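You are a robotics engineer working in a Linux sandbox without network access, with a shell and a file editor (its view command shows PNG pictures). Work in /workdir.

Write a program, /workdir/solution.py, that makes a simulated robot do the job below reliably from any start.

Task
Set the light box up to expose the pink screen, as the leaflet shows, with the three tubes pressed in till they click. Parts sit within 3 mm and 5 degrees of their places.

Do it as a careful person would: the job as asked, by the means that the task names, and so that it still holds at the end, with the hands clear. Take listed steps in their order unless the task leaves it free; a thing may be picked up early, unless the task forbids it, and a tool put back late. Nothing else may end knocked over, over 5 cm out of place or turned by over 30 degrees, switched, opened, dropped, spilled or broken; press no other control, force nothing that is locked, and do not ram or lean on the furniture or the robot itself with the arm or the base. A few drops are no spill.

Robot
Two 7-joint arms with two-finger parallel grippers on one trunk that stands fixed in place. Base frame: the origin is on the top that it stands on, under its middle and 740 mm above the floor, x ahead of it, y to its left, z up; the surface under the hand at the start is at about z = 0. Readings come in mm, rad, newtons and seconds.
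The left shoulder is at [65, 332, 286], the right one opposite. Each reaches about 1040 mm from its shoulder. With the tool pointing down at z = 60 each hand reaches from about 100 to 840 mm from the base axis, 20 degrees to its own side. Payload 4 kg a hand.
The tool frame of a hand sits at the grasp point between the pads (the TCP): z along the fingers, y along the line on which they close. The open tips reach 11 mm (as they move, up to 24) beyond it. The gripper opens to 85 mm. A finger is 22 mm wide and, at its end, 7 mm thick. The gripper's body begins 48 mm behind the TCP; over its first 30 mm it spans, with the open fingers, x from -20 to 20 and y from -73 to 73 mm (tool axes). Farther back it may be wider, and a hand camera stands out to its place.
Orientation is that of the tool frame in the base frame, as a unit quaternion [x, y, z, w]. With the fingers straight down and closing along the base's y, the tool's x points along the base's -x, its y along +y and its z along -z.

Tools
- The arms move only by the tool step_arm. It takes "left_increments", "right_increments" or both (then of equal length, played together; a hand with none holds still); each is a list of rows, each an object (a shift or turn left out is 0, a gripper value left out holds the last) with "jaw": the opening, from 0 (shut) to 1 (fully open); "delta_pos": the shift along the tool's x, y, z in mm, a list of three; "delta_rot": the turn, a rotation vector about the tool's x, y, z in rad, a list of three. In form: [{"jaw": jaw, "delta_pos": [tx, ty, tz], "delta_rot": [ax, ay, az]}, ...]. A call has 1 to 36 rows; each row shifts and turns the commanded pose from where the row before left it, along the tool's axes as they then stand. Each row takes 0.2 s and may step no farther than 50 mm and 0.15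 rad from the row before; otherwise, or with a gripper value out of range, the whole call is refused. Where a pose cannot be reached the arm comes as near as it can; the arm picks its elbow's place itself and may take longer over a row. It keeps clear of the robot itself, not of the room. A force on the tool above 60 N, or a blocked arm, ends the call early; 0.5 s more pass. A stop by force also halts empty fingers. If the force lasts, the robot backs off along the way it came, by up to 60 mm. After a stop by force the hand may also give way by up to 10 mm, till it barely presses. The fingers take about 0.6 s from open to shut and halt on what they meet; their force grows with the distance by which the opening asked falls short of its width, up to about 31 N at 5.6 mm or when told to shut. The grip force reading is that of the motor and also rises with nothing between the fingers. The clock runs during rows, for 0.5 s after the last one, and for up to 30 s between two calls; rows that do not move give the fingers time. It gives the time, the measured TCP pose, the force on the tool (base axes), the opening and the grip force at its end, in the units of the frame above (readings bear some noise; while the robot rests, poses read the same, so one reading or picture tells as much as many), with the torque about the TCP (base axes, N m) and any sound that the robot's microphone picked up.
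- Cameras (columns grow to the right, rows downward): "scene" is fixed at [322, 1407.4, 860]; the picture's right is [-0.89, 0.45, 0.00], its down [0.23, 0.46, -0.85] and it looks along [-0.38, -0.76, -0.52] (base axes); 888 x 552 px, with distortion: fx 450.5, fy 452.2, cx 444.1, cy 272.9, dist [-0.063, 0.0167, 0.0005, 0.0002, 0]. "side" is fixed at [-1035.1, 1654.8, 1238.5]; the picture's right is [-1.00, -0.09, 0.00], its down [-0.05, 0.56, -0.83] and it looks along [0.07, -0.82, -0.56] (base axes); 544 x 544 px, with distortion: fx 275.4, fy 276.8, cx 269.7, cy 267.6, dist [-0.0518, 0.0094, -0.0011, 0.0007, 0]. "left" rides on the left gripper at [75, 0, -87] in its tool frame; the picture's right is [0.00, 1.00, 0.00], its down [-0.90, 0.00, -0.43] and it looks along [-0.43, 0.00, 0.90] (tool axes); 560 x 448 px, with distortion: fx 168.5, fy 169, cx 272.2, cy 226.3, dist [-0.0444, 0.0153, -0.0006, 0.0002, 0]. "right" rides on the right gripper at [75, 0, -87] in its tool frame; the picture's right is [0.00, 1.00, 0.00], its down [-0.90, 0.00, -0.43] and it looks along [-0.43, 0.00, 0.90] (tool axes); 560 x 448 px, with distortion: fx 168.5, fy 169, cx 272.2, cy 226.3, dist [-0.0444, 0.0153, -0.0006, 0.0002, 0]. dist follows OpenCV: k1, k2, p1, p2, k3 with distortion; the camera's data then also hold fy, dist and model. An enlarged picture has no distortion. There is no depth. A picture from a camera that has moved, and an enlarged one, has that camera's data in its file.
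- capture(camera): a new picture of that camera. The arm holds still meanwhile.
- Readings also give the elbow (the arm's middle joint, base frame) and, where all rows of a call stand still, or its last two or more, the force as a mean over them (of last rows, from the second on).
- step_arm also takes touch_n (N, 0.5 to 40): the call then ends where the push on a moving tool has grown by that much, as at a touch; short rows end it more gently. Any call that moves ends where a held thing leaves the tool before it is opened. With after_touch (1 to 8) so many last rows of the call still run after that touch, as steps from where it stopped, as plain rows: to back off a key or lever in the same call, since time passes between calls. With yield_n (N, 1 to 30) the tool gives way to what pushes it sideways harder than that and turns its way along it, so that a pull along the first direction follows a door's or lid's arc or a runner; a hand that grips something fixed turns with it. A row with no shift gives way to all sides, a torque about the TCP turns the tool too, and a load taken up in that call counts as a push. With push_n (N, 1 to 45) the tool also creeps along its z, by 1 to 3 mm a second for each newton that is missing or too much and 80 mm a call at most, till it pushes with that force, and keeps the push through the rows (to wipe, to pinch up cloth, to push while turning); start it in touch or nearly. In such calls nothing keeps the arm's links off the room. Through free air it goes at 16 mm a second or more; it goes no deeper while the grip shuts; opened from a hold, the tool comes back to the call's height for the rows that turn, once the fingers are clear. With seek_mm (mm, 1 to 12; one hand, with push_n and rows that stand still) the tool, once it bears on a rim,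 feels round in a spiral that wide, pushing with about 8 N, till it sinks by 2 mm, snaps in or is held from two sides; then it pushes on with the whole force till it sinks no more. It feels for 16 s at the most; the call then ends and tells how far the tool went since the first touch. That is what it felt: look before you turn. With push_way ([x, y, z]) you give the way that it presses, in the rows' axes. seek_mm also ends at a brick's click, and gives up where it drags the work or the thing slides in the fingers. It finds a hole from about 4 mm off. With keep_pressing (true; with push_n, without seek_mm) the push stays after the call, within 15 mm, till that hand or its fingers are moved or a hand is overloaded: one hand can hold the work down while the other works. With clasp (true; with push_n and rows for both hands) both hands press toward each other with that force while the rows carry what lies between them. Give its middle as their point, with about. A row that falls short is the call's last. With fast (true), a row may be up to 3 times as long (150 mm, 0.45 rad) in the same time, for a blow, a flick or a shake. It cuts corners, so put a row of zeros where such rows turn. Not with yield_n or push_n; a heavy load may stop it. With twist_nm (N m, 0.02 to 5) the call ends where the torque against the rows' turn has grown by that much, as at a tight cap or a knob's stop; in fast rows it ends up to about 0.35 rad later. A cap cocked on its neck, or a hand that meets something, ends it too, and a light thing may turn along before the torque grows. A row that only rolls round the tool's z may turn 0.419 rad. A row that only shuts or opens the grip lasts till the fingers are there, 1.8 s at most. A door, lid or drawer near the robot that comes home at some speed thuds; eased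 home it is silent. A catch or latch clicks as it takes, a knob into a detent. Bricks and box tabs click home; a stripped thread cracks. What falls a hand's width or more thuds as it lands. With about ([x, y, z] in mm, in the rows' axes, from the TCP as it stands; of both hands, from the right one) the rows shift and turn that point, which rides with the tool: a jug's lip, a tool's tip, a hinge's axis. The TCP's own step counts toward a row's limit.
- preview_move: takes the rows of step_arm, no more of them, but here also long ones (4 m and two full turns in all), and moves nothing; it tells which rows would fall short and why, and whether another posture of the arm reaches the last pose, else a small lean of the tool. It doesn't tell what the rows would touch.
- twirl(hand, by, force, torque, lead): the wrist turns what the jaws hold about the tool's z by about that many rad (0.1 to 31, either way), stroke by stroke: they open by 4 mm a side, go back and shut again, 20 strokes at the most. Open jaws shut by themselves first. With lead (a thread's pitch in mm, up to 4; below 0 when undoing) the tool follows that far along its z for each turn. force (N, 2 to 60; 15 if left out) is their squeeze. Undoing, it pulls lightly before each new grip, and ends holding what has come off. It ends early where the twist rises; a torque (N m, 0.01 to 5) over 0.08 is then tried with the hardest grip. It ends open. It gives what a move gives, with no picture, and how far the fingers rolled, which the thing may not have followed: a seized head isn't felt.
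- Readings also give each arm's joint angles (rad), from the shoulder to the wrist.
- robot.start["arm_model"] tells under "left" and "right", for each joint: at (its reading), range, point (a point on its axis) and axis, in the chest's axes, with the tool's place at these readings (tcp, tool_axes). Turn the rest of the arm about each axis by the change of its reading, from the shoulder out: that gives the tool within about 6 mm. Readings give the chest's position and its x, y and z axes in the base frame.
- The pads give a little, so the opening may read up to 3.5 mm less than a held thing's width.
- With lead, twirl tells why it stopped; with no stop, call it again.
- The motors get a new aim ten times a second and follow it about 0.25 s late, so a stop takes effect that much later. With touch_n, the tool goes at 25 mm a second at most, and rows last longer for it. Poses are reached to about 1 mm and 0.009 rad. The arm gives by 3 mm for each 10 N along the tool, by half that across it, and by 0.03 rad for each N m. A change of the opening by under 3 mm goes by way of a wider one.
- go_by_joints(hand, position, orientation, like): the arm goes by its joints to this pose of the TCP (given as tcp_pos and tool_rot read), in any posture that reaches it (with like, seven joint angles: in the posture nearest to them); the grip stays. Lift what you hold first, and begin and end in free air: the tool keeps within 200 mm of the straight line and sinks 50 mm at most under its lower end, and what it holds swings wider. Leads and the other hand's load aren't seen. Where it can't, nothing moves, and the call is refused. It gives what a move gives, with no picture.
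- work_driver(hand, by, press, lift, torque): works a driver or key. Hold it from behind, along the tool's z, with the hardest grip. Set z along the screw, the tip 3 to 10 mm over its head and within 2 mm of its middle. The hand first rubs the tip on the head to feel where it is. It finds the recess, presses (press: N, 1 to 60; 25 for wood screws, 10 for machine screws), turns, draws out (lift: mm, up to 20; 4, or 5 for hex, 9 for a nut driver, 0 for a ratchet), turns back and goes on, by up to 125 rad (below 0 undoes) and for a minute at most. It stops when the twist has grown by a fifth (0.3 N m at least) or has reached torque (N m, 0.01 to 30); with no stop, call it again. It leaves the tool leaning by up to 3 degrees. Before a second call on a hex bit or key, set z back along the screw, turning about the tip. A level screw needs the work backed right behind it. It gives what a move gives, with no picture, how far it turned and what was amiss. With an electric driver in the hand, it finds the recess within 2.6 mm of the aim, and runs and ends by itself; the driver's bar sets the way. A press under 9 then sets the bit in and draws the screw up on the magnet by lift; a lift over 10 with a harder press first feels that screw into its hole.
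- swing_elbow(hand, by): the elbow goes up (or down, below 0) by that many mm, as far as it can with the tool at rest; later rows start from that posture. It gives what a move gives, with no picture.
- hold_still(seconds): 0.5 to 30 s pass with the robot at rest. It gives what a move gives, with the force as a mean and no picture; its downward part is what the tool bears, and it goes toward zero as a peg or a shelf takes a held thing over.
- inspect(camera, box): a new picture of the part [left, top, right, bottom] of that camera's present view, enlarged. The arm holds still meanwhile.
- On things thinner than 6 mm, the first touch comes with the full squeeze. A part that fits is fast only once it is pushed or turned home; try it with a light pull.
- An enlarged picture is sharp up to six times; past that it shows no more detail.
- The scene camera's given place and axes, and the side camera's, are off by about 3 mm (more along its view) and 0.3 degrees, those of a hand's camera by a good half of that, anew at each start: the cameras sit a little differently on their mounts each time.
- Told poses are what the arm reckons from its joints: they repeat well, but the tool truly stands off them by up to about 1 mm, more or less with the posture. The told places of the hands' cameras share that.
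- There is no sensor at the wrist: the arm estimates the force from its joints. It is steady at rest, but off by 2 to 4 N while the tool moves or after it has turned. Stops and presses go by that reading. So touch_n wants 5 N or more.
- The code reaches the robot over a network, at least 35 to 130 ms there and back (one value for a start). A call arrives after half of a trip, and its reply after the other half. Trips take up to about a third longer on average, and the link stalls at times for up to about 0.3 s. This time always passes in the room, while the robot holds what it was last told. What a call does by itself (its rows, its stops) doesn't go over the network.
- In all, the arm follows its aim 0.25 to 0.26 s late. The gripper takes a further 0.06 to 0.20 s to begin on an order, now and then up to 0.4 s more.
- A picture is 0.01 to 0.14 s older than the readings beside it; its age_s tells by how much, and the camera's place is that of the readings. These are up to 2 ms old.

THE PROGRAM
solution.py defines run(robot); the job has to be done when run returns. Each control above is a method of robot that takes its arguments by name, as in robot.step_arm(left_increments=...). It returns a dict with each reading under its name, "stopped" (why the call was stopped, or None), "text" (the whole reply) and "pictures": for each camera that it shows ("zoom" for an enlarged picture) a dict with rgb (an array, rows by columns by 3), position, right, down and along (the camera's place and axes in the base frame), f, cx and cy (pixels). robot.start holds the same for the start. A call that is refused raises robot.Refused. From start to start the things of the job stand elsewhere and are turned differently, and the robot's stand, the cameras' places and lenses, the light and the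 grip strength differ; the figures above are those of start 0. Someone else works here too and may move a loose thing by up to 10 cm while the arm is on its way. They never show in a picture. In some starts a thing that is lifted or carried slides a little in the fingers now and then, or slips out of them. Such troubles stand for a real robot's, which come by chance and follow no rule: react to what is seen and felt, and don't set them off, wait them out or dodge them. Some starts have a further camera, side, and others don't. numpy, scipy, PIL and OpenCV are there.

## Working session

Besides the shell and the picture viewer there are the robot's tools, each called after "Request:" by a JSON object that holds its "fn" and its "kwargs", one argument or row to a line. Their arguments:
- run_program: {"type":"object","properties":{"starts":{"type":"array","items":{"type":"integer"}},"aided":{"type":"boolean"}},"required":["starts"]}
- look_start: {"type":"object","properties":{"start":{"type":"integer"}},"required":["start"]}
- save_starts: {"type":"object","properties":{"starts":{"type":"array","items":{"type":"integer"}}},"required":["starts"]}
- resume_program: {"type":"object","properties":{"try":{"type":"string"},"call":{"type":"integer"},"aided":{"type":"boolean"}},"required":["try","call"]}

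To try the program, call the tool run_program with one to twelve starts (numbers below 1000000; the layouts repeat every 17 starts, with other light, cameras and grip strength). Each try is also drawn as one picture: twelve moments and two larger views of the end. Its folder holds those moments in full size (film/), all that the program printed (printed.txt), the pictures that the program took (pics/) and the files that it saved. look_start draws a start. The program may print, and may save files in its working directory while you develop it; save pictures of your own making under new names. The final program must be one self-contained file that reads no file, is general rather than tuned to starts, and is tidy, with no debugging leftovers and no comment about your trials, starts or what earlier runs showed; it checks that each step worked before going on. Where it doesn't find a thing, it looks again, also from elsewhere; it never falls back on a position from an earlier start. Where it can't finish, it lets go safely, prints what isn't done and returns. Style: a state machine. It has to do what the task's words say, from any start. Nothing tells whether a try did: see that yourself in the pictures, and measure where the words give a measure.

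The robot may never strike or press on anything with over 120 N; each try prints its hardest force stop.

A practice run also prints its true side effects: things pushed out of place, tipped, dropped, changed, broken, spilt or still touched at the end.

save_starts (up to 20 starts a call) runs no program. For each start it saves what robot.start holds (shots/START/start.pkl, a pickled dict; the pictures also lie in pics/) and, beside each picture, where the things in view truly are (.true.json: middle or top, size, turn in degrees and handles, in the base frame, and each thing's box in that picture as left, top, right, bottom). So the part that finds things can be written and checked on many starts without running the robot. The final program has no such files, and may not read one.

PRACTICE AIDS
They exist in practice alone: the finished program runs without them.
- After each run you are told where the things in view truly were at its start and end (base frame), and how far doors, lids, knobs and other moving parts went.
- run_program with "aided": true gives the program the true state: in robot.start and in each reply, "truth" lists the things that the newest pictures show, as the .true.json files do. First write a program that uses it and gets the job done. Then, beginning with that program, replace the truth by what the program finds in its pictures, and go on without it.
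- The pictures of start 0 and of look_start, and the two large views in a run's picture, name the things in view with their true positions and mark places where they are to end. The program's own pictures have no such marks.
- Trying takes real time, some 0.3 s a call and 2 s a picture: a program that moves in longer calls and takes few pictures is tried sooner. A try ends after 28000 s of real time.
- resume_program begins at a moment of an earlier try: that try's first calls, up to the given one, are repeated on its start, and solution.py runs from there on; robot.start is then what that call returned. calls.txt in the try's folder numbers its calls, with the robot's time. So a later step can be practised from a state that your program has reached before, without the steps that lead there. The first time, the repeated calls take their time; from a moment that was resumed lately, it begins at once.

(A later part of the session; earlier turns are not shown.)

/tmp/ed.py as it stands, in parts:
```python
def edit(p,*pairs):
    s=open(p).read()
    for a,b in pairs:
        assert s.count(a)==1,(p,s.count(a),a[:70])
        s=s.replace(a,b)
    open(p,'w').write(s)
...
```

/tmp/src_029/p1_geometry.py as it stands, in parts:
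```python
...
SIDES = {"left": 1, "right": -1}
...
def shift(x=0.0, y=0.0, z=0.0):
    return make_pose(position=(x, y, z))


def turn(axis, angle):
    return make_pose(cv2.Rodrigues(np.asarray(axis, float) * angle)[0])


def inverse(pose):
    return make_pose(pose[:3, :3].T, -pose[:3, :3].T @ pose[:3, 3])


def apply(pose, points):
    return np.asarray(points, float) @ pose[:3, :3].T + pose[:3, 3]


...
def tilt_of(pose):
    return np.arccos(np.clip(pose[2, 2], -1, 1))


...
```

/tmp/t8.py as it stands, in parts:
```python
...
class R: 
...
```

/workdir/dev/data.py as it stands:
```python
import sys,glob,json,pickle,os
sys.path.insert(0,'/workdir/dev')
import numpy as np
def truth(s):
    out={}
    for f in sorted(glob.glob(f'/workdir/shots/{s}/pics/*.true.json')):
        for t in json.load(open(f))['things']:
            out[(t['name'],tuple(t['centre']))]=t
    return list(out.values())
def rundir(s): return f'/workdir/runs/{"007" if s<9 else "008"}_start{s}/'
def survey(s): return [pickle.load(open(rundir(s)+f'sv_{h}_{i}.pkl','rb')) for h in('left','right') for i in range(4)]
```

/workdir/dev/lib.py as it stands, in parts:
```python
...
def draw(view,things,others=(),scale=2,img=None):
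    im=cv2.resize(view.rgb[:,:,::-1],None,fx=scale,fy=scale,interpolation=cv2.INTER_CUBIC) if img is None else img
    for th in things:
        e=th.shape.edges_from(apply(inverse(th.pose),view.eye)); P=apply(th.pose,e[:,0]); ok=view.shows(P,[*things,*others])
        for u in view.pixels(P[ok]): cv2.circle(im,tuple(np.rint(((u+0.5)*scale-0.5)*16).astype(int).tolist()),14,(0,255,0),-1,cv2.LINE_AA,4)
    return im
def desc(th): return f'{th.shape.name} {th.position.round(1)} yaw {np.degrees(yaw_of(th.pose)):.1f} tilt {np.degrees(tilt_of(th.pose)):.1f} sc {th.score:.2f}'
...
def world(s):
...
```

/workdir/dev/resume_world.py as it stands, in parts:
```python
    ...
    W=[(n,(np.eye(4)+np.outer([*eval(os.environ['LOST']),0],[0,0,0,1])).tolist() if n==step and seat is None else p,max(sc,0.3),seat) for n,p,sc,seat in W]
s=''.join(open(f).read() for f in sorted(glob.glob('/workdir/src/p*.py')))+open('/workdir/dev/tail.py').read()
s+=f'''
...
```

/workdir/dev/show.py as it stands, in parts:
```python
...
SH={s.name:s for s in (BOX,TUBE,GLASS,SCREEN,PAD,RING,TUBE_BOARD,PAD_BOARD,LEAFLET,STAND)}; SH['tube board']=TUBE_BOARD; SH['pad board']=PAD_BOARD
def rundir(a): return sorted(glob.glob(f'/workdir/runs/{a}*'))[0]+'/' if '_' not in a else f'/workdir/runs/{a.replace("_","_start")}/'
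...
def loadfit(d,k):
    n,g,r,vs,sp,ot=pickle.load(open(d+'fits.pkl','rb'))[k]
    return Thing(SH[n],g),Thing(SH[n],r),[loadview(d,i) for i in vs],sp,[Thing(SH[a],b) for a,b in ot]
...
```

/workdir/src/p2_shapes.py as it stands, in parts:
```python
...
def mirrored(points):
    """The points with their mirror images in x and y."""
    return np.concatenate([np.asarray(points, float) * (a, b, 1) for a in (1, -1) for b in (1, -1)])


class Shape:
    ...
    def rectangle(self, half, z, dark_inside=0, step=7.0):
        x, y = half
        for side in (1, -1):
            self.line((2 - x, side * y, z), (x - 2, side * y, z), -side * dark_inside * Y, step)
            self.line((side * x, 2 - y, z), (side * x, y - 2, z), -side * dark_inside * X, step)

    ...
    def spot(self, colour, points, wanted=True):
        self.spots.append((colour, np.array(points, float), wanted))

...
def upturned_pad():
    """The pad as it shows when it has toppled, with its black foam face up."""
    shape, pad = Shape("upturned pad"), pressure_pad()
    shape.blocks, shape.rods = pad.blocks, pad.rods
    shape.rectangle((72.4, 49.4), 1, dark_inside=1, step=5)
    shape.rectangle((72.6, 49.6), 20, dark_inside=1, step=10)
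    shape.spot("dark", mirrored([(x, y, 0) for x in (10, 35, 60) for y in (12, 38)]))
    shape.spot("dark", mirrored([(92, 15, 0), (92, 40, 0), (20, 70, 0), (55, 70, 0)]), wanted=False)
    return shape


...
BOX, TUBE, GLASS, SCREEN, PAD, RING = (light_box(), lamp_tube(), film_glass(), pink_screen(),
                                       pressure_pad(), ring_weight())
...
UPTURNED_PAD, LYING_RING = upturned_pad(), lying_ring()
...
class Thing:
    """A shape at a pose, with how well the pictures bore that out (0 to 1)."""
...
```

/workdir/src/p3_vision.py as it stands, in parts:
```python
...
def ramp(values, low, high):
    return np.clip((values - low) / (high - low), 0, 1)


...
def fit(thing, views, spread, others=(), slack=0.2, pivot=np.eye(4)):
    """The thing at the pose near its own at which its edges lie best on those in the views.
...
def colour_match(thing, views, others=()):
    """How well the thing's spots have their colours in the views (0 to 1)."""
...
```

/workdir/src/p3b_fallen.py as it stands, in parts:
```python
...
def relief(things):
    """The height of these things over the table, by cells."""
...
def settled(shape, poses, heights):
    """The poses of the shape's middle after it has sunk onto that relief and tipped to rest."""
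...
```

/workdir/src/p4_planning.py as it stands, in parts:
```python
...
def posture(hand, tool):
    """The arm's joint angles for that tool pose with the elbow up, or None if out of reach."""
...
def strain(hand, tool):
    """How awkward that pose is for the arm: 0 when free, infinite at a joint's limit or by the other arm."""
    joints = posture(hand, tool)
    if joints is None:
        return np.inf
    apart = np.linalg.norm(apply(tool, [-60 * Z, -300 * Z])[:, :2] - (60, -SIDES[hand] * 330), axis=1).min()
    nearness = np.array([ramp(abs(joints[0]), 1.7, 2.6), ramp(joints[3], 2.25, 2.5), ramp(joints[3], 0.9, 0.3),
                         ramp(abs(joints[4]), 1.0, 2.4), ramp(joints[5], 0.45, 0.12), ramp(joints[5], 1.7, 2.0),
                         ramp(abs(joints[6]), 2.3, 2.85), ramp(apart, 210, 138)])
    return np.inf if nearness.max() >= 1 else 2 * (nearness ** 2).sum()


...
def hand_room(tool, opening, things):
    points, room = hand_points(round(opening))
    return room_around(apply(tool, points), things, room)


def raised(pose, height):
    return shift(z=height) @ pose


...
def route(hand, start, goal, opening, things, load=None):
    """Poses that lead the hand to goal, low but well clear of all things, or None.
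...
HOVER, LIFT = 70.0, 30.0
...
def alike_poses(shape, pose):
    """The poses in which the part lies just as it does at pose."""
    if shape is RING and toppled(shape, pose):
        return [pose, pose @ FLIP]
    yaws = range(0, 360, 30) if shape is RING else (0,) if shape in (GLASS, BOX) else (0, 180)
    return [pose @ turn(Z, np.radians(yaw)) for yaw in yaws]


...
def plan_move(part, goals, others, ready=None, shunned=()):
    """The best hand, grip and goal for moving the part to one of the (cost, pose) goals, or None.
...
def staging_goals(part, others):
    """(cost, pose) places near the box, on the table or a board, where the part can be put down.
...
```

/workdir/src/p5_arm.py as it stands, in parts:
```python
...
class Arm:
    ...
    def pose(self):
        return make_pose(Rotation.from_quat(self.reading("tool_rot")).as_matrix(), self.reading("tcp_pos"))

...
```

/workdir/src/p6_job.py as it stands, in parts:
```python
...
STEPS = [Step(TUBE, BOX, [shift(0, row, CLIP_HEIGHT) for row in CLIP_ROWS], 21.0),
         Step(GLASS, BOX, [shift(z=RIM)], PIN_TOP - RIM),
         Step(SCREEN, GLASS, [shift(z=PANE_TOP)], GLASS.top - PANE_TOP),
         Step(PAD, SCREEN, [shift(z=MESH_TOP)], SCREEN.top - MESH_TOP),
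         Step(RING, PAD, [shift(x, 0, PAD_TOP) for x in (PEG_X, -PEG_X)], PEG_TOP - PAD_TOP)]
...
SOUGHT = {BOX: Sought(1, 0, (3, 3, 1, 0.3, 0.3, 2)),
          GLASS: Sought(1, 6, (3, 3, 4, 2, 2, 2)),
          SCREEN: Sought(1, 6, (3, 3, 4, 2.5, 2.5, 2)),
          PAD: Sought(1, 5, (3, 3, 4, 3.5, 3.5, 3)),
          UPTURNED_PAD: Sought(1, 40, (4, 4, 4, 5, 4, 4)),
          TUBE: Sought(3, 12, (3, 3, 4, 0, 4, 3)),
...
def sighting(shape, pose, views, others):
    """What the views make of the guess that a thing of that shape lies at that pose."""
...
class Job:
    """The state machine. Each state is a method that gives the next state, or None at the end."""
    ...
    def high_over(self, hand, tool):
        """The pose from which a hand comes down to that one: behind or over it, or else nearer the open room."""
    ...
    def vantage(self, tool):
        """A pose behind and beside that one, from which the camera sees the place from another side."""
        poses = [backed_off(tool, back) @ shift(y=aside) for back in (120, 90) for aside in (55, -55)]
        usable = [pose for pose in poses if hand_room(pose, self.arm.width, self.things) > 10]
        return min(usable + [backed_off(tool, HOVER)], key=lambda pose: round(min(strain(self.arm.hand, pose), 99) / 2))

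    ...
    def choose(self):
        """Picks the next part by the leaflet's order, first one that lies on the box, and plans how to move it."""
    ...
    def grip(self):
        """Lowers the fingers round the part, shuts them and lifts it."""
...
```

```bash
cd /workdir && cat > /tmp/t10.py <<'E'
exec(open('/tmp/t8.py').read().split("ims=[]")[0])
def mk(run,n):
    W,step=pickle.load(open(rundir(run)+f'world{n:02d}.pkl','rb'))
    job=Job(R); job.things=[]; job.step=[s for s in STEPS if s.shape.name==step][0]
    for nm,p,sc,seat in W:
        t=Thing(SH[nm],p,sc); job.things.append(t)
        if seat is not None: job.seated[t]=seat
    job.arm.clicks=3
    return job
if __name__=='__main__':
  for run,n in (('030_10',1),('029_1',6)):
    job=mk(run,n); job.arm=job.arms['left']; st=job.choose(); p=job.plan; job.arm=job.arms[p.hand]; R.start[p.hand+'_width']=p.grip.opening
    tool=job.part.pose@p.grip.pose; v=job.vantage(tool); h=job.high_over(p.hand,v)
    print(run,p.hand)
    for nm,q in (('tool',tool),('vantage',v),('high',h)):
        print('  ',nm,q[:3,3],q[:3,2].round(2).tolist(),'cam side',q[:3,0].round(2).tolist(),'wrist',apply(q,-309.5*Z),posture(p.hand,q).round(2).tolist(),round(strain(p.hand,q),2),round(hand_room(q,85,job.things),1))
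E
python /tmp/t10.py; sed -n 526,560p runs/029_start1/log.txt | grep -v "go_b 0 \[[0-9.]*, [-0-9.]*, 2[89][0-9]" | cut -c1-200
```

```text
030_10 right
   tool [166.5  64.6  76.4] [0.77, -0.29, -0.57] cam side [0.19, 0.96, -0.22] wrist [-71.2 153.2 253.7] [1.84, 0.96, 0.0, 1.66, 0.76, 1.31, -0.87] 0.05 6.0
   vantage [107.9 102.  188.6] [0.77, -0.29, -0.57] cam side [0.19, 0.96, -0.22] wrist [-129.9  190.5  365.9] [1.92, 0.84, 0.0, 1.42, 0.67, 1.61, -0.68] 0.12 42.4
   high [ 25.6 132.6 250. ] [0.77, -0.29, -0.57] cam side [0.19, 0.96, -0.22] wrist [-212.2  221.1  427.3] [2.03, 0.89, 0.0, 1.09, 0.64, 1.9, -0.57] 1.22 48.8
029_1 left
   tool [204.9 -81.9  84.6] [0.64, 0.03, -0.77] cam side [-0.31, 0.93, -0.22] wrist [  7.6 -92.5 322.9] [1.69, 0.73, 0.0, 1.93, 0.94, 0.89, 1.86] 0.0 16.4
   vantage [160.2 -84.3 138.5] [0.64, 0.03, -0.77] cam side [-0.31, 0.93, -0.22] wrist [-37.  -94.9 376.7] [1.8, 0.62, 0.0, 1.87, 0.79, 1.04, 1.97] 0.02 2.3
   high [160.2 -84.3 250. ] [0.64, 0.03, -0.77] cam side [-0.31, 0.93, -0.22] wrist [-37.  -94.9 488.2] [1.8, 0.44, 0.0, 1.74, 0.7, 1.27, 2.2] 0.02 4.8
!! TROUBLE go_by_joints was refused: it found no way there; nothing moved
== recover pad cpu 211
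  1005.2 l step 4 [369.7, 199.8, 354.3] F[-3.9, -2.5, 0.9] w31.6 G0 q3=-0.1 q7=-0.4 e706 
  1006.2 l step 2 [369.5, 200.0, 399.9] F[-2.4, -2.5, 1.4] w31.6 G0 q3=-0.1 q7=-0.4 e706 
== survey pad cpu 211
  1007.6 l step 2J [369.4, 200.0, 400.5] F[-3.0, -2.4, 1.4] w85.2 G0 q3=-0.1 q7=-0.4 e706 
  1033.7 l go_b 0 [80.0, 544.7, 340.8] F[-1.6, -3.0, 1.6] w85.2 G0 q3=0.1 q7=1.5 e695 
   search#168 screen v132-139:  [361.2  64.6  56.4] yaw 90.9 tilt 0.5 sc 0.79
   search#169 leaflet v132-139:  [654.1  45.6   0. ] yaw -89.5 tilt 0.0 sc 0.62
   search#170 pad v132-139:  [260.4 -49.   50.5] yaw -120.8 tilt 36.5 sc 0.51
   search#171 ring v132-139:  [ 197.6 -316.9    6.6] yaw -0.1 tilt 20.3 sc 0.73 |  [ 312.3 -337.3    7.6] yaw 0.2 tilt 23.3 sc 0.61
   search#172 tube board v132-139:  [353.7 367.6  -0.3] yaw -88.5 tilt 0.0 sc 0.62 |  [ 353.7 -211.8   -0.1] yaw -87.0 tilt 0.0 sc 0.39
   search#173 pad board v132-139:  [ 353.8 -207.4   -0.1] yaw -86.9 tilt 0.0 sc 0.52 |  [353.8 361.8  -0.3] yaw -88.5 tilt 0.0 sc 0.42
   TRUE [([238.0, -51.0, 81.0], -120.0, 40)]
   BELIEF [([241.0, -51.0, 77.0], -121, 37, 0.51)]
== choose pad cpu 219
   plan pad [260.4 -49.   50.5] yaw -120.8 tilt 36.5 sc 0.51 right cost 0.3 at [-38.    0.   36.3] lean 0 open 31.4  [361.2  64.6  57.4]
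== approach pad cpu 220
  1067.9 r step 2J [259.8, -129.9, 289.6] F[2.0, -1.4, 1.3] w31.6 G0 q3=-0.1 q7=-0.8 e706 
  1074.6 r go_b 0 [167.6, -79.6, 249.9] F[4.2, -4.1, 0.8] w31.6 G0 q3=-0.3 q7=1.3 e706 
  1075.6 r step 2 [190.2, -78.8, 220.6] F[1.3, -3.4, 2.0] w31.6 G0 q3=-0.3 q7=1.2 e705 
   search#174 pad v140-140:  [261.  -49.4  54.3] yaw -119.9 tilt 40.8 sc 0.70
  1079.4 r step 6 [216.6, -23.7, 149.8] F[3.2, -2.8, 3.2] w31.6 G0 q3=-0.2 q7=1.0 e677 
   search#175 pad v141-142:  [260.3 -49.2  54.2] yaw -120.4 tilt 39.6 sc 0.75
   search#176 pad v140-142:  [260.5 -49.3  54.2] yaw -120.2 tilt 40.0 sc 0.73
== choose pad cpu 222
   plan pad [260.5 -49.3  54.2] yaw -120.2 tilt 40.0 sc 0.51 right cost 0.9 at [-34.8  -1.9  39.1] lean 15 open 31.4  [361.2  64.6  57.4]
```

```bash
cd /workdir && cat /tmp/t5.py; timeout 500 python /tmp/t5.py > /tmp/t5_before.txt 2>&1; cat > /tmp/e5.py <<'E'
import sys; sys.path.insert(0,'/workdir/dev')
from ed import *
edit('/workdir/src/p4_planning.py',
('''    """How awkward that pose is for the arm: 0 when free, infinite at a joint's limit or by the other arm."""
    joints = posture(hand, tool)
    if joints is None:
        return np.inf
    apart = np.linalg.norm(apply(tool, [-60 * Z, -300 * Z])[:, :2] - (60, -SIDES[hand] * 330), axis=1).min()
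''','''    """How awkward that pose is for the arm: 0 when free, infinite at a joint's limit or by the robot itself."""
    joints, side = posture(hand, tool), SIDES[hand]
    if joints is None:
        return np.inf
    palm, wrist = apply(tool, [-60 * Z, -300 * Z])
    elbow = apply(shift(60, side * 330, 286) @ turn(Z, -side * joints[0]) @ turn(Y, joints[1]), 420 * Z)
    x, y, z = np.linspace(elbow, wrist, 9).T
    from_mast = np.hypot(x + z / 4 - 25, y).min()
    from_column = min(np.hypot(point[0] - 60, point[1] + side * 330) for point in (palm, wrist))
'''),
('''ramp(abs(joints[6]), 2.3, 2.85), ramp(apart, 210, 138)])''','''ramp(abs(joints[6]), 2.3, 2.85), ramp(from_column, 210, 138), ramp(from_mast, 135, 102)])'''))
E
python /tmp/e5.py
```

```text
import sys; sys.path.insert(0,'/workdir/dev')
from lib import *
np.set_printoptions(suppress=True)
def gd(g):
    p=g.pose; z=p[:3,2]; return f'at{(p[:3,3]+z*24).round().astype(int).tolist()} lean{np.degrees(np.arccos(-z[2])):.0f} o{g.opening-g.width:.0f}'
for s in range(17):
    W=world(s); box=[t for t in W if t.shape is BOX][0]; line=f'{s:2d} '
    G={TUBE:[box.pose@shift(0,44,30)],GLASS:[box.pose@shift(z=52)],SCREEN:[box.pose@shift(z=57)],PAD:[box.pose@shift(z=58)],RING:[box.pose@shift(38,0,86)]}
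    for sh in G:
        for t in [t for t in W if t.shape is sh]:
            t0=time.time(); o=[x for x in W if x is not t]
            goals=[(0,p) for g in G[sh] for p in alike_poses(sh,g)]
            pl=plan_move(t,goals,o)
            if pl is None or pl.cost>1.6:
                line+=f'\n     {sh.name}{t.position[:2].round()} '+(f'{pl.hand[0]} c{pl.cost:.1f} {gd(pl.grip)}' if pl else 'NONE')+f' {time.time()-t0:.1f}s'
                if pl is None:
                    p2=plan_move(t,[(0,shift(300,y,300 if 0 else 100)@turn(Z,a)) for y in(-100,100) for a in np.arange(0,6.2,.8)],o); line+=' any: '+(f'{p2.hand[0]} c{p2.cost:.1f} {gd(p2.grip)}' if p2 else 'NONE')
            else: line+=f'{pl.hand[0]}{pl.cost:.1f} '
            if sh is not TUBE and sh is not RING: t.pose=G[sh][0]
    print(line,flush=True)
```

```bash
cd /workdir && timeout 550 python /tmp/t5.py > /tmp/t5_after.txt 2>&1; diff <(sed 's/ [0-9.]*s\b//g' /tmp/t5_before.txt) <(sed 's/ [0-9.]*s\b//g' /tmp/t5_after.txt) | cut -c1-200 | head -40; head -12 /tmp/t5_after.txt | cut -c1-200; python /tmp/t10.py 2>&1 | cut -c1-200
```

```text
13c13
<      tube[146. 375.] l c9.6 at[-15, 0, 4] lean38 o16 1.1sl0.4 r0.4 l0.9 l0.8 l0.8 
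---
>      tube[146. 375.] l c9.6 at[-15, 0, 4] lean38 o16 1.2sl0.4 r0.4 l0.9 l0.8 l0.8 
17c17
<      tube[234. 111.] r c4.2 at[0, -1, -3] lean12 o16 1.3sl0.4 r0.4 l0.8 
---
>      tube[234. 111.] r c4.2 at[0, -1, -3] lean12 o16 1.4sl0.4 r0.4 l0.8 
30c30
<      tube[262. 290.] r c1.6 at[-12, 0, -5] lean0 o16 0.9sl0.4 r0.4 l0.6 l1.3 r0.4 
---
>      tube[262. 290.] r c1.6 at[-12, 0, -5] lean0 o16 1.1sl0.4 r0.4 l0.6 l1.3 r0.4 
36c36
<      tube[181. 463.] l c3.3 at[1, -1, -3] lean17 o16 0.8sl0.5 r0.4 r0.4 r0.6 
---
>      tube[181. 463.] l c3.3 at[1, -1, -3] lean17 o16 0.9sl0.5 r0.4 r0.4 r0.6 
39c39
<      tube[158. 315.] l c10.4 at[-15, 0, 4] lean38 o16 0.5sr0.7 r1.2 l0.4 r0.4 l0.5 
---
>      tube[158. 315.] l c10.4 at[-15, 0, 4] lean38 o16 0.6sr0.7 r1.2 l0.4 r0.4 l0.5 
55,56c55,56
<      tube[153. 330.] l c10.1 at[15, 0, 4] lean38 o16 0.6sl0.4 r0.4 r0.4 
<      ring[ 122. -175.] l c1.7 at[0, 0, 4] lean0 o16 0.1sr0.7 
---
>      tube[153. 330.] l c10.1 at[15, 0, 4] lean38 o16 0.7sl0.4 r0.4 r0.4 
>      ring[ 122. -175.] l c1.7 at[0, 0, 4] lean0 o16 0.2sr0.7 
60,61c60,61
<      tube[174. 344.] l c11.1 at[-15, 0, 4] lean38 o7 1.0sl0.4 r0.4 r0.4 
<      ring[ 204. -270.] l c5.7 at[3, -3, 10] lean30 o16 0.5sr1.3 
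---
>      tube[174. 344.] l c11.1 at[-15, 0, 4] lean38 o7 1.1sl0.4 r0.4 r0.4 
>      ring[ 204. -270.] l c5.7 at[3, -3, 10] lean30 o16 0.6sr1.3 
 0 r0.6 
     tube[135. 196.] r c2.3 at[0, 0, -5] lean0 o16 0.9s
     tube[220. 373.] r c3.3 at[1, 0, -3] lean12 o16 0.1sl0.4 r0.4 l1.0 l1.0 l0.6 
 1 
     tube[218. 264.] r c1.9 at[0, 0, -5] lean0 o16 0.3sr0.9 
     tube[158. 399.] l c6.0 at[12, 0, -1] lean27 o16 0.5sl0.9 r0.4 l1.1 
     ring[ 197. -317.] l c6.6 at[-4, -2, 10] lean30 o16 0.3sr0.8 
 2 r1.1 l0.5 l1.0 l0.4 r0.4 l0.8 
     ring[ 248. -359.] r c2.2 at[1, 3, 7] lean15 o16 0.7s
     ring[ 205. -446.] r c4.6 at[-2, 4, 10] lean30 o16 0.9s
 3 
     tube[197. 290.] r c3.2 at[-11, 0, -3] lean12 o16 0.5sr0.6 
Traceback (most recent call last):
  File "/tmp/t10.py", line 12, in <module>
    job=mk(run,n); job.arm=job.arms['left']; st=job.choose(); p=job.plan; job.arm=job.arms[p.hand]; R.start[p.hand+'_width']=p.grip.opening
                                                                                           ^^^^^^
AttributeError: 'NoneType' object has no attribute 'hand'
```

```bash
cd /workdir && cat > /tmp/mc3.py <<'E'
import sys; sys.path.insert(0,'/workdir/dev')
from lib import *
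from multiprocessing import Pool
np.set_printoptions(suppress=True,precision=0)
def setup(s):
    W=world(s); box=[t for t in W if t.shape is BOX][0]; pad=[t for t in W if t.shape is PAD][0]
    o=[t for t in W if t.shape not in (TUBE,GLASS,SCREEN,PAD)]+[Thing(GLASS,box.pose@shift(z=52)),Thing(SCREEN,box.pose@shift(z=57))]
    return box,pad,o
def one(a):
    s,k=a; rng=np.random.default_rng(s*100+k); box,pad,o=setup(s)
    pl=plan_move(pad,[(0,p) for p in alike_poses(PAD,box.pose@shift(z=58))],o)
    load=Thing(PAD,inverse(pl.grip.pose))
    poses=route(pl.hand,raised(pad.pose@pl.grip.pose,LIFT),raised(pl.goal@pl.grip.pose,45),16,o,load)
    for p in poses:
        c=apply(inverse(box.pose)@p@load.pose,PAD.middle); e=np.abs(c[:2])-(95,72)
        if e.max()<5: break
    ax=e.argmax(); n=np.zeros(3); n[ax]=np.sign(c[ax])
    loc=c.copy(); loc[ax]=n[ax]*((120,85)[ax]+rng.uniform(60,110)); loc[1-ax]+=rng.normal(0,15); loc[2]=29
    yaw=np.arctan2(n[1],n[0])+np.pi/2+rng.normal(0,0.3)
    best=None
    for sg in (1,-1):
        pose=box.pose@shift(*loc)@turn(Z,yaw)@turn(X,sg*np.radians(135))@shift(z=-34)
        if (inverse(box.pose)@pose)[:3,2]@n>0: best=pose
    pose=settled(PAD,(best@shift(*PAD.middle))[None],relief(o))[0]@shift(*-PAD.middle)
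    part=Thing(PAD,pose); t0=time.time()
    pl=plan_move(part,staging_goals(part,o),o)
    return f'{s} side {n[:2]} {pose[:3,3]} tilt {np.degrees(tilt_of(pose)):.0f} '+(f'{pl.hand} {pl.cost:.1f}' if pl else 'NONE')+f' {time.time()-t0:.0f}s'
with Pool(os.cpu_count()) as P:
    for l in P.imap(one,[(s,k) for s in range(17) for k in range(2)]): print(l,flush=True)
E
nproc; timeout 570 python /tmp/mc3.py
```

```text
2
0 side [1. 0.] [ 330. -123.   60.] tilt 136 right 12.7 1s
0 side [1. 0.] [ 347. -116.   59.] tilt 134 right 12.7 1s
1 side [ 0. -1.] [197. -10.  54.] tilt 137 NONE 1s
1 side [ 0. -1.] [192.  23.  54.] tilt 137 NONE 1s
2 side [ 0. -1.] [ 207. -137.   54.] tilt 137 NONE 1s
2 side [ 0. -1.] [ 186. -144.   54.] tilt 137 right 20.1 3s
3 side [1. 0.] [ 387. -125.   63.] tilt 137 right 12.7 0s
3 side [1. 0.] [ 391. -119.   78.] tilt 146 right 14.4 3s
4 side [ 0. -1.] [217.  64.  76.] tilt 162 NONE 1s
4 side [ 0. -1.] [204.  27.  54.] tilt 137 left 23.0 7s
5 side [1. 0.] [ 305. -220.   63.] tilt 136 right 13.9 1s
5 side [1. 0.] [ 321. -241.   63.] tilt 137 right 12.9 1s
6 side [1. 0.] [297.  -1.  60.] tilt 128 left 13.4 1s
6 side [1. 0.] [288. -33.  63.] tilt 137 right 13.9 2s
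7 side [1. 0.] [ 307. -204.   59.] tilt 134 right 12.8 1s
7 side [1. 0.] [ 298. -237.   59.] tilt 135 right 12.7 1s
8 side [ 0. -1.] [223.  32.  54.] tilt 137 NONE 1s
8 side [ 0. -1.] [222.  52.  76.] tilt 161 NONE 1s
9 side [1. 0.] [275.  -9.  65.] tilt 149 NONE 1s
9 side [1. 0.] [288. -28.  63.] tilt 137 right 15.1 3s
10 side [1. 0.] [282. -20.  59.] tilt 135 right 12.9 1s
10 side [1. 0.] [305. -22.  59.] tilt 128 left 14.3 1s
11 side [ 0. -1.] [219. -48.  69.] tilt 176 NONE 1s
11 side [ 0. -1.] [194. -29.  54.] tilt 137 NONE 1s
12 side [ 0. -1.] [210. -42.  54.] tilt 137 NONE 1s
12 side [ 0. -1.] [217. -39.  54.] tilt 137 NONE 1s
13 side [1. 0.] [ 321. -237.   63.] tilt 137 right 12.6 1s
13 side [1. 0.] [ 328. -211.   65.] tilt 150 NONE 1s
14 side [ 0. -1.] [222.  -4.  54.] tilt 137 NONE 1s
14 side [ 0. -1.] [201.  14.  54.] tilt 137 NONE 1s
15 side [ 0. -1.] [221. 130.  72.] tilt 164 NONE 1s
15 side [ 0. -1.] [232. 127.  54.] tilt 137 NONE 1s
16 side [ 0. -1.] [223. -46.  54.] tilt 137 NONE 1s
16 side [ 0. -1.] [218. -23.  75.] tilt 143 NONE 1s
```

```bash
cd /workdir && for f in runs/0{17,18,19,2[0-9]}_start*/log.txt; do awk -v f=$f '/^== /{st=$2" "$3} /left the tool/ && !/TROUBLE/{print f, st, $2,$3,$4,$5,$6,$7, $0~/row/? substr($0,index($0,"stopped in"),18):""} /has left the fingers/{print f, st, "LEFT"}' $f 2>/dev/null; done | sed 's/runs\///;s/\/log.txt//' | cut -c1-120; ls -d runs/0{17,18,19,2[0-9]}_start* | wc -l
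```

```text
017_start4 carry tube r step 21 [192.8, 339.6, 113.6] stopped in row 6 (
017_start4 carry screen r step 22 [447.8, -215.3, 125.1] stopped in row 9 (
019_start13 grip ring r step 5 [285.7, -488.3, 61.3] stopped in row 5 (
019_start2 release tube r step 1 [317.2, -135.6, 63.4] stopped in row 1 (
019_start2 carry screen r step 34 [322.9, -182.5, 127.7] stopped in row 30 
019_start6 grip screen l step 5 [424.2, -46.8, 73.7] stopped in row 5 (
020_start10 carry tube l step 36 [275.7, 437.8, 99.6] stopped in row 9 (
020_start10 carry film l step 28 [490.5, 361.3, 121.9] stopped in row 10 
020_start10 carry film l step 15 [487.3, 322.4, 120.4] stopped in row 6 (
020_start10 align film l step 1 [442.2, 162.5, 107.5] stopped in row 1 (
020_start10 align film l step 1 [446.2, 163.5, 104.8] stopped in row 1 (
020_start10 recover film l step 18 [518.1, 434.9, 105.8] stopped in row 18 
020_start10 carry film LEFT
020_start10 recover film l step 4 [527.9, 429.0, 69.1] stopped in row 1 (
020_start10 carry film l step 18 [516.2, 383.6, 121.7] stopped in row 7 (
020_start10 carry film LEFT
020_start10 recover film l step 4 [533.3, 405.8, 69.8] stopped in row 1 (
020_start10 carry film l step 15 [527.9, 381.1, 122.3] stopped in row 5 (
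020_start10 carry film l step 18 [384.2, 396.7, 122.3] stopped in row 6 (
020_start12 carry ring r step 19 [468.1, -45.2, 142.4] stopped in row 14 
020_start9 carry film l step 17 [437.4, 164.4, 120.8] stopped in row 17 
020_start9 recover film l step 17 [491.8, 433.2, 115.0] stopped in row 17 
020_start9 carry film l step 17 [504.1, 372.8, 120.8] stopped in row 7 (
020_start9 carry film l step 16 [507.6, 376.2, 122.1] stopped in row 6 (
020_start9 carry film l step 17 [510.5, 373.0, 121.8] stopped in row 7 (
020_start9 carry film l step 18 [355.2, 390.5, 121.8] stopped in row 7 (
020_start9 carry film l step 17 [345.5, 384.6, 121.6] stopped in row 6 (
020_start9 carry film l step 17 [492.5, 375.0, 120.4] stopped in row 7 (
020_start9 carry film l step 15 [342.7, 370.0, 99.5] stopped in row 6 (
020_start9 carry film l step 17 [487.6, 350.7, 124.7] stopped in row 8 (
020_start9 align film l step 1 [446.4, 162.5, 105.3] stopped in row 1 (
025_start20 carry tube LEFT
025_start20 recover tube l step 4 [142.2, 404.4, 59.8] stopped in row 1 (
025_start20 carry screen r step 35 [314.7, 39.5, 127.0] stopped in row 34 
025_start27 grip ring r step 5 [182.6, 72.7, 58.0] stopped in row 5 (
026_start29 grip film l step 7 [498.3, 156.7, 76.2] stopped in row 7 (
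027_start25 carry ring r step 28 [497.3, -201.6, 97.6] stopped in row 10 
029_start1 carry ring l step 36 [398.2, -179.1, 105.7] stopped in row 16 
029_start10 grip ring l step 5 [169.5, -162.8, 58.5] stopped in row 5 (
029_start13 grip screen r step 5 [513.0, -324.6, 75.5] stopped in row 5 (
029_start13 carry ring LEFT
029_start13 recover ring r step 4 [232.8, -457.7, 63.5] stopped in row 1 (
56
```

```bash
cd /workdir && LOST=335,-165,100 python dev/resume_world.py 029_13 6
```

```text
screen [('stand', [0.0, 0.0, 0.0], None), ('light box', [360.0, -34.0, -1.0], None), ('tube', [360.0, -33.0, 28.0], 0), ('tube', [404.0, -35.0, 30.0], 1), ('tube', [316.0, -34.0, 29.0], 2), ('film glass', [361.0, -34.0, 52.0], 0), ('leaflet', [649.0, -31.0, 0.0], None), ('screen', [335.0, -165.0, 100.0], None), ('pad', [302.0, -248.0, 9.0], None), ('ring', [155.0, -308.0, -0.0], None), ('ring', [233.0, -448.0, 7.0], None), ('tube board', [363.0, 254.0, -0.0], None), ('pad board', [376.0, -323.0, -0.0], None)]
```

Request:
{"fn": "resume_program", "kwargs": {
  "try": "029_start13",
  "call": 539,
  "aided": true
}}

```text
start 13: the program ran to its end; ended at 1654 s after 333 calls; force stops 0; side effects: none; picture: runs/031_start13/film.png
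truly, at the start (base frame, mm): framed film glass middle [491.0, 319.0, 16.0], turned -86.0 degrees; coated screen middle [451.0, -323.0, 21.0], turned -92.0 degrees; pressure pad middle [302.0, -248.0, 43.0], turned 98.0 degrees; ring weight middle [233.0, -453.0, 20.0], turned -174.0 degrees; ring weight middle [156.0, -308.0, 14.0], turned 76.0 degrees; lamp tube middle [161.0, 171.0, 8.0], turned -67.0 degrees; lamp tube middle [321.0, 100.0, 8.0], turned -171.0 degrees; lamp tube middle [346.0, 333.0, 17.0], turned 103.0 degrees; light box leaflet middle [648.0, -30.0, 133.0], turned -90.0 degrees; light box middle [361.0, -35.0, 33.0], turned -90.0 degrees; tube board middle [362.0, 255.0, 12.0], turned -90.0 degrees; pad board middle [376.0, -321.0, 5.0], turned -92.0 degrees; yellow towel middle [618.0, -411.0, 26.0], its own corners [[628.0, -423.0, 3.0], [631.0, -521.0, 28.0], [616.0, -494.0, 52.0], [680.0, -298.0, 10.0]], 21% lying open
truly, at the end (base frame, mm): framed film glass middle [361.0, -34.0, 60.0], turned -90.0 degrees; coated screen middle [361.0, -34.0, 69.0], turned 90.0 degrees; pressure pad middle [361.0, -34.0, 92.0], turned -90.0 degrees; ring weight middle [360.0, -72.0, 100.0], turned 96.0 degrees; ring weight middle [361.0, 4.0, 100.0], turned -15.0 degrees; lamp tube middle [405.0, -35.0, 30.0], turned 90.0 degrees; lamp tube middle [317.0, -35.0, 30.0], turned 90.0 degrees; lamp tube middle [361.0, -35.0, 31.0], turned 90.0 degrees; folded blue t-shirt middle [130.0, 695.0, 31.0], turned -89.0 degrees; folded blue t-shirt middle [140.0, 699.0, 10.0], turned -91.0 degrees; white tray middle [98.0, -730.0, 18.0], turned -90.0 degrees; blue t-shirt middle [380.0, 582.0, 36.0], its own corners (two of the hem, then the upper outer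 ends) [[301.0, 583.0, 2.0], [373.0, 593.0, 2.0], [427.0, 490.0, 1.0], [325.0, 665.0, 1.0]], the middle of its top edge [463.0, 569.0, 5.0], 19% lying open
the screen is in place
approach: the pad is not in sight
carry: stopped in row 28 (right hand): the held thing left the tool; the commanded pose is now the measured one
the pad is in place
the ring is in place
the ring is in place
the light box is set up
```

```bash
cd /workdir && awk '/is not in sight/{p=1} p' runs/031_start13/log.txt | grep -v "go_b 0 \[[0-9.]*, [-0-9.]*, 2[89][0-9]\|board\|leaflet" | head -90 | cut -c1-200
```

```text
!! TROUBLE the pad is not in sight
== recover pad cpu 32
  1147.0 l step 4 [244.4, -217.9, 214.2] F[-0.8, 0.7, 0.3] w30.8 G0 q3=-0.0 q7=0.2 e603 
  1147.9 l step 2 [244.9, -218.6, 260.1] F[1.3, 1.1, -1.3] w30.8 G0 q3=-0.0 q7=0.2 e609 
== survey pad cpu 32
  1149.5 l step 2J [245.0, -218.4, 260.6] F[1.3, 1.0, -0.7] w85.0 G0 q3=-0.0 q7=0.2 e609 
  1178.7 l go_b 0 [80.4, 545.0, 339.4] F[1.8, -0.7, -0.7] w85.0 G0 q3=0.1 q7=1.5 e696 
   search#27 screen v21-28:  [361.4 -34.4  56.2] yaw 90.0 tilt 0.7 sc 0.79
   search#29 pad v20-28: 
   search#30 pad v20-28:  [ 371.1 -194.4   55. ] yaw -1.5 tilt 124.5 sc 0.63
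   search#31 ring v21-28:  [ 155.8 -308.    -0.5] yaw 0.0 tilt 0.6 sc 0.75 |  [ 233.  -448.1    6.7] yaw -0.1 tilt 20.7 sc 0.57
   TRUE [([371.0, -222.0, 35.0], 178.0, 126)]
   BELIEF [([371.0, -222.0, 36.0], -2, 124, 0.63)]
== choose pad cpu 66
   plan pad [ 371.1 -194.4   55. ] yaw -1.5 tilt 124.5 sc 0.63 right cost 12.4 at [-0.  25.3 14. ] lean 90 open 44.0 staging [ 380.  -274.6   36.9]
== approach pad cpu 68
  1236.0 r step 2J [200.0, -190.2, 290.3] F[-0.1, -0.1, 0.9] w44.1 G0 q3=-0.0 q7=-0.8 e694 
  1241.5 r go_b 0 [362.3, -411.4, 249.7] F[-1.6, -0.1, 1.8] w44.1 G0 q3=0.0 q7=0.9 e685 
  1243.0 r step 5 [365.0, -347.2, 156.3] F[1.5, 0.9, 0.5] w44.1 G0 q3=-0.1 q7=1.0 e669 
   search#34 pad v29-29:  [ 374.1 -191.8   57.4] yaw -3.6 tilt 122.4 sc 0.35
  1246.7 r step 6 [368.7, -259.1, 125.2] F[0.2, 0.8, 1.2] w44.1 G0 q3=-0.2 q7=0.9 e663 
   search#35 pad v30-31:  [ 372.9 -196.6   54.8] yaw -2.3 tilt 126.3 sc 0.36
   search#36 pad v29-31:  [ 372.5 -195.7   54. ] yaw -2.0 tilt 126.5 sc 0.28 |  [268.1 -61.2  48.3] yaw 90.0 tilt 6.3 sc 0.27
== grip pad cpu 70
  1250.7 r step 1 [370.8, -255.1, 111.1] F[-0.8, 0.7, -0.6] w44.1 G0 q3=-0.2 q7=1.0 e650 
  1253.4 r step 11 T6 [371.1, -236.0, 85.2] F[1.3, 0.3, 2.0] w44.1 G0 q3=-0.2 q7=1.1 e633 
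  1254.8 r step 2J [371.6, -236.1, 86.3] F[1.5, 2.2, 4.4] w28.1 G40 q3=-0.2 q7=1.1 e633 
  1256.3 r step 5 [371.7, -236.9, 115.7] F[-0.7, 0.1, -1.2] w28.1 G40 q3=-0.2 q7=1.0 e654 
== carry pad cpu 70
   fit#37 held v[32] pad [ 372.1 -195.7   83.3] yaw -1.8 tilt 126.1 sc 0.64 d [-0.4 -0.2  0.1] [-0.1 -0.4 -0.9]
   fit#38 held v[32] pad [ 372.2 -195.8   83.2] yaw -1.3 tilt 126.1 sc 0.65 d [-0.3 -0.2  0.1] [-0.2 -0.5 -1.7]
  1265.3 r step 34 [379.7, -308.0, 101.7] F[3.4, -0.9, 1.9] w28.1 G40 q3=0.8 q7=-1.5 e531 
== put_down pad cpu 71
   fit#39 held v[33] pad [ 380.1 -275.    62.5] yaw -179.6 tilt 34.1 sc 0.56 d [0.  0.6 0.2] [-0.2 -0.1  0.5]
   fit#40 held v[33] pad [ 380.  -277.5   63.7] yaw -177.6 tilt 34.5 sc 0.69 d [ 0.1  3.4 -0.2] [0.2 0.7 2.4]
  1269.0 r step 12 T6 [379.0, -306.0, 76.9] F[1.5, 2.5, -0.5] w28.1 G40 q3=0.7 q7=-1.4 e511 TOUCH
  1270.2 r step 2J [379.1, -306.0, 76.8] F[0.5, 2.1, 0.0] w37.1 G0 q3=0.7 q7=-1.4 e511 
  1271.5 r step 4 [378.6, -326.0, 91.2] F[0.2, -0.9, 0.2] w37.1 G0 q3=0.7 q7=-1.5 e520 
  1272.5 r step 2 [378.1, -364.0, 117.3] F[-0.2, 0.9, 0.4] w37.1 G0 q3=0.8 q7=-1.5 e534 
== survey pad cpu 71
  1275.1 r step 10 [374.8, -554.8, 252.2] F[1.4, 0.1, -0.2] w37.1 G0 q3=0.4 q7=-1.9 e578 
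  1277.0 r step 2J [374.8, -554.7, 252.0] F[0.8, 0.3, -1.6] w85.0 G0 q3=0.4 q7=-1.9 e578 
  1300.4 r go_b 0 [79.7, -544.8, 340.3] F[-2.3, 0.4, 3.4] w85.0 G0 q3=0.1 q7=1.5 e695 
   search#41 screen v34-41:  [361.1 -33.5  56.3] yaw 89.9 tilt 0.7 sc 0.80
   search#43 pad v34-41:  [ 380.9 -284.8    8.5] yaw -1.9 tilt 0.4 sc 0.62
   search#44 pad v34-41:  [ 380.8 -284.9    8.4] yaw 178.0 tilt 0.2 sc 0.62 |  [ 377.  -200.8   67. ] yaw -0.9 tilt 139.8 sc 0.27
   search#45 ring v34-41:  [ 155.2 -306.8    0.1] yaw -0.0 tilt 0.8 sc 0.71 |  [ 233.1 -447.2    7.5] yaw -0.3 tilt 20.2 sc 0.47
   TRUE [([381.0, -286.0, 43.0], -2.0, 0)]
   BELIEF [([381.0, -285.0, 42.0], 178, 0, 0.62)]
== choose pad cpu 102
   plan pad [ 380.8 -284.9    8.4] yaw 178.0 tilt 0.2 sc 0.62 right cost 0.5 at [-38.   -0.   36.3] lean 0 open 31.4  [361.1 -33.5  57.3]
== approach pad cpu 104
  1361.4 l go_b 0 [79.6, 544.4, 339.6] F[-1.5, 2.5, -2.3] w85.0 G0 q3=0.1 q7=1.5 e695 
  1363.0 r step 2J [79.9, -544.9, 340.3] F[-4.5, 0.5, 1.7] w31.6 G0 q3=0.1 q7=1.5 e695 
  1374.7 r go_b 0 [371.5, -256.9, 249.8] F[-1.2, 0.4, 2.5] w31.6 G0 q3=-0.0 q7=-2.4 e705 
  1375.8 r step 3 [371.4, -257.5, 188.6] F[-0.7, -1.4, 1.7] w31.6 G0 q3=-0.0 q7=-2.4 e699 
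   search#48 pad v42-42:  [ 380.8 -285.9    8.6] yaw 178.1 tilt 0.8 sc 0.83 |  [ 377.5 -383.1   14.5] yaw -1.9 tilt 1.9 sc 0.29
  1379.5 r step 6 [418.4, -286.3, 113.5] F[0.2, 1.1, 0.1] w31.6 G0 q3=0.0 q7=-2.2 e671 
   search#49 pad v43-44:  [ 380.9 -285.5    8.4] yaw 178.1 tilt 0.2 sc 0.84 |  [ 382.1 -384.    10.5] yaw -1.9 tilt 0.5 sc 0.34
   search#50 pad v42-44:  [ 380.9 -285.6    8.4] yaw -1.9 tilt 0.2 sc 0.84 |  [ 381.4 -384.7    9.8] yaw -1.7 tilt 1.9 sc 0.27
== grip pad cpu 107
  1383.3 r step 1 [418.5, -286.9, 100.7] F[-1.8, 2.4, 2.0] w31.6 G0 q3=0.0 q7=-2.2 e666 
  1386.0 r step 11 T6 [418.9, -286.6, 69.2] F[0.6, -1.5, -2.5] w31.6 G0 q3=0.0 q7=-2.2 e652 
  1387.4 r step 2J [418.9, -286.6, 69.2] F[0.6, -3.0, -1.7] w16.0 G40 q3=0.0 q7=-2.2 e652 
  1388.9 r step 5 [418.6, -286.9, 99.3] F[2.0, -1.4, -2.3] w16.0 G20 q3=0.0 q7=-2.2 e666 
== carry pad cpu 107
   fit#51 held v[45] pad [ 382.1 -283.2   36.7] yaw 176.6 tilt 1.5 sc 0.17 d [-1.7 -2.7 -1.5] [-1.2  1.1 -1.5]
   fit#52 held v[45] pad [ 382.7 -278.1   38.9] yaw 170.2 tilt 3.4 sc 0.38 d [-2.2 -7.8  0.7] [-3.1  1.6 -7.8]
  1397.0 r step 36 [392.0, -184.8, 156.0] F[-0.7, -1.3, 0.2] w0.0 G32 q3=-0.6 q7=-0.5 e679 stopped in row 28 (right hand): the held thing left the tool; the commanded pose is now the measured one
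!! TROUBLE stopped in row 28 (right hand): the held thing left the tool; the commanded pose is now the measured one
== recover pad cpu 107
  1399.4 r step 4 [391.5, -184.9, 180.1] F[-2.6, -1.7, -0.5] w0.0 G32 q3=-0.6 q7=-0.5 e685 
  1400.4 r step 2 [390.0, -185.2, 226.4] F[-1.8, -2.1, -1.3] w0.0 G32 q3=-0.6 q7=-0.4 e694 
== survey pad cpu 107
  1401.1 r step 1 [388.9, -185.2, 250.3] F[-2.0, -0.8, -2.0] w0.0 G32 q3=-0.6 q7=-0.4 e698 
  1402.7 r step 2J [388.4, -185.8, 250.0] F[-1.7, -0.8, 0.1] w85.0 G0 q3=-0.6 q7=-0.4 e698 
  1428.2 r go_b 0 [79.7, -545.0, 340.5] F[-1.3, -2.7, -1.9] w85.0 G0 q3=0.1 q7=1.5 e696 
   search#53 screen v46-53:  [360.7 -34.3  55.7] yaw 89.9 tilt 0.9 sc 0.83
   search#55 pad v46-53:  [ 416.8 -258.     8.7] yaw 85.4 tilt 1.3 sc 0.62
   search#56 pad v46-53:  [ 417.  -258.     8.5] yaw 85.4 tilt 1.0 sc 0.63
   search#57 ring v46-53:  [ 155.4 -307.4   -0.5] yaw -0.0 tilt 0.5 sc 0.70 |  [ 232.6 -447.6    6.6] yaw -0.2 tilt 20.3 sc 0.57
   TRUE [([418.0, -258.0, 43.0], 85.0, 0)]
   BELIEF [([417.0, -258.0, 42.0], 85, 1, 0.63)]
== choose pad cpu 139
   plan pad [ 417.  -258.     8.5] yaw 85.4 tilt 1.0 sc 0.63 right cost 0.4 at [38.   0.  36.3] lean 0 open 31.4  [360.7 -34.3  56.7]
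== approach pad cpu 141
  1489.0 l go_b 0 [79.7, 544.3, 340.0] F[1.0, 1.6, -1.2] w85.0 G0 q3=0.1 q7=1.5 e695 
  1490.6 r step 2J [79.9, -545.1, 340.3] F[-1.4, -1.8, -1.0] w30.8 G0 q3=0.1 q7=1.5 e696 
  1501.2 r go_b 0 [368.5, -219.0, 250.3] F[0.3, -1.6, -2.1] w30.8 G0 q3=-0.0 q7=-2.0 e704 
  1502.3 r step 3 [367.7, -216.7, 189.5] F[0.3, -1.7, -0.3] w30.8 G0 q3=-0.0 q7=-2.0 e697 
```

```bash
cd /workdir && cat > /tmp/t11.py <<'E'
exec(open('/tmp/t8.py').read().split("ims=[]")[0])
d=rundir('031_13')
for k in (34,35,36):
    g,r,vs,sp,ot=loadfit(d,k)
    f=fit(Thing(UPTURNED_PAD,g.pose),vs,SOUGHT[UPTURNED_PAD].spread,ot,slack=0.6)
    print(k,desc(sighting(PAD,g.pose,vs,ot)),'edge',round(f.score,2),'colour',round(colour_match(f,vs,ot),2))
ims=[cv2.resize(draw(v,[f],ot,1.5),(700,560)) for v in vs[:3]]
cv2.imwrite('/tmp/show.png',np.hstack(ims))
E
python /tmp/t11.py; python - <<'E'
import sys; sys.path.insert(0,'/workdir/dev')
from ed import *
edit('/workdir/src/p2_shapes.py',
('''    shape.rectangle((72.6, 49.6), 20, dark_inside=1, step=10)
    shape.spot("dark", mirrored([(x, y, 0) for x in (10, 35, 60) for y in (12, 38)]))
''','''    shape.rectangle((72.6, 49.6), 20, step=10)
    shape.spot("dark", mirrored([(x, y, z) for x in (10, 35, 60) for y, z in ((12, 0), (38, 0), (50, 8))]))
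'''))
E
python /tmp/t11.py; python /tmp/t8.py; python /tmp/t11.py >/dev/null
```

```text
34 pad [ 374.1 -191.8   57.4] yaw -3.6 tilt 122.4 sc 0.35 edge 0.66 colour 0.56
35 pad [ 372.9 -196.6   54.8] yaw -2.3 tilt 126.3 sc 0.36 edge 0.65 colour 0.55
36 pad [ 372.5 -195.7   53.8] yaw -2.0 tilt 126.5 sc 0.28 edge 0.53 colour 0.52
34 pad [ 374.1 -191.7   57.2] yaw -3.5 tilt 122.3 sc 0.54 edge 0.66 colour 0.86
35 pad [ 372.9 -196.1   54.6] yaw -2.1 tilt 126.4 sc 0.46 edge 0.64 colour 0.73
36 pad [ 372.6 -195.6   52. ] yaw -1.7 tilt 125.3 sc 0.41 edge 0.59 colour 0.69
029_6 26s ['pad [183.9 136.1  56.1] yaw 76.0 tilt 138.9 sc 0.67'] [174.8 138.   45.5] true (164, 140, 29, 74, 135)
    push 1s True None
029_13 26s ['pad [ 371.7 -193.8   54. ] yaw 178.5 tilt 124.8 sc 0.66'] [ 371.4 -205.3   46. ] true (371, -222, 35, 178, 126)
    approach 1s True ('right', np.float64(12.4), array([ 370.6, -233.4,   86.5]), [0.02, 0.57, -0.82], array([ 380. , -274.3,   36.8]), np.float64(34.0), [0.0, 0.83, -0.56])
029_10 27s ['pad [214.1  68.6  56.9] yaw -85.4 tilt 141.5 sc 0.61'] [205.4  67.8  46. ] true (194, 66, 29, 94, 135)
    push 1s True None
```

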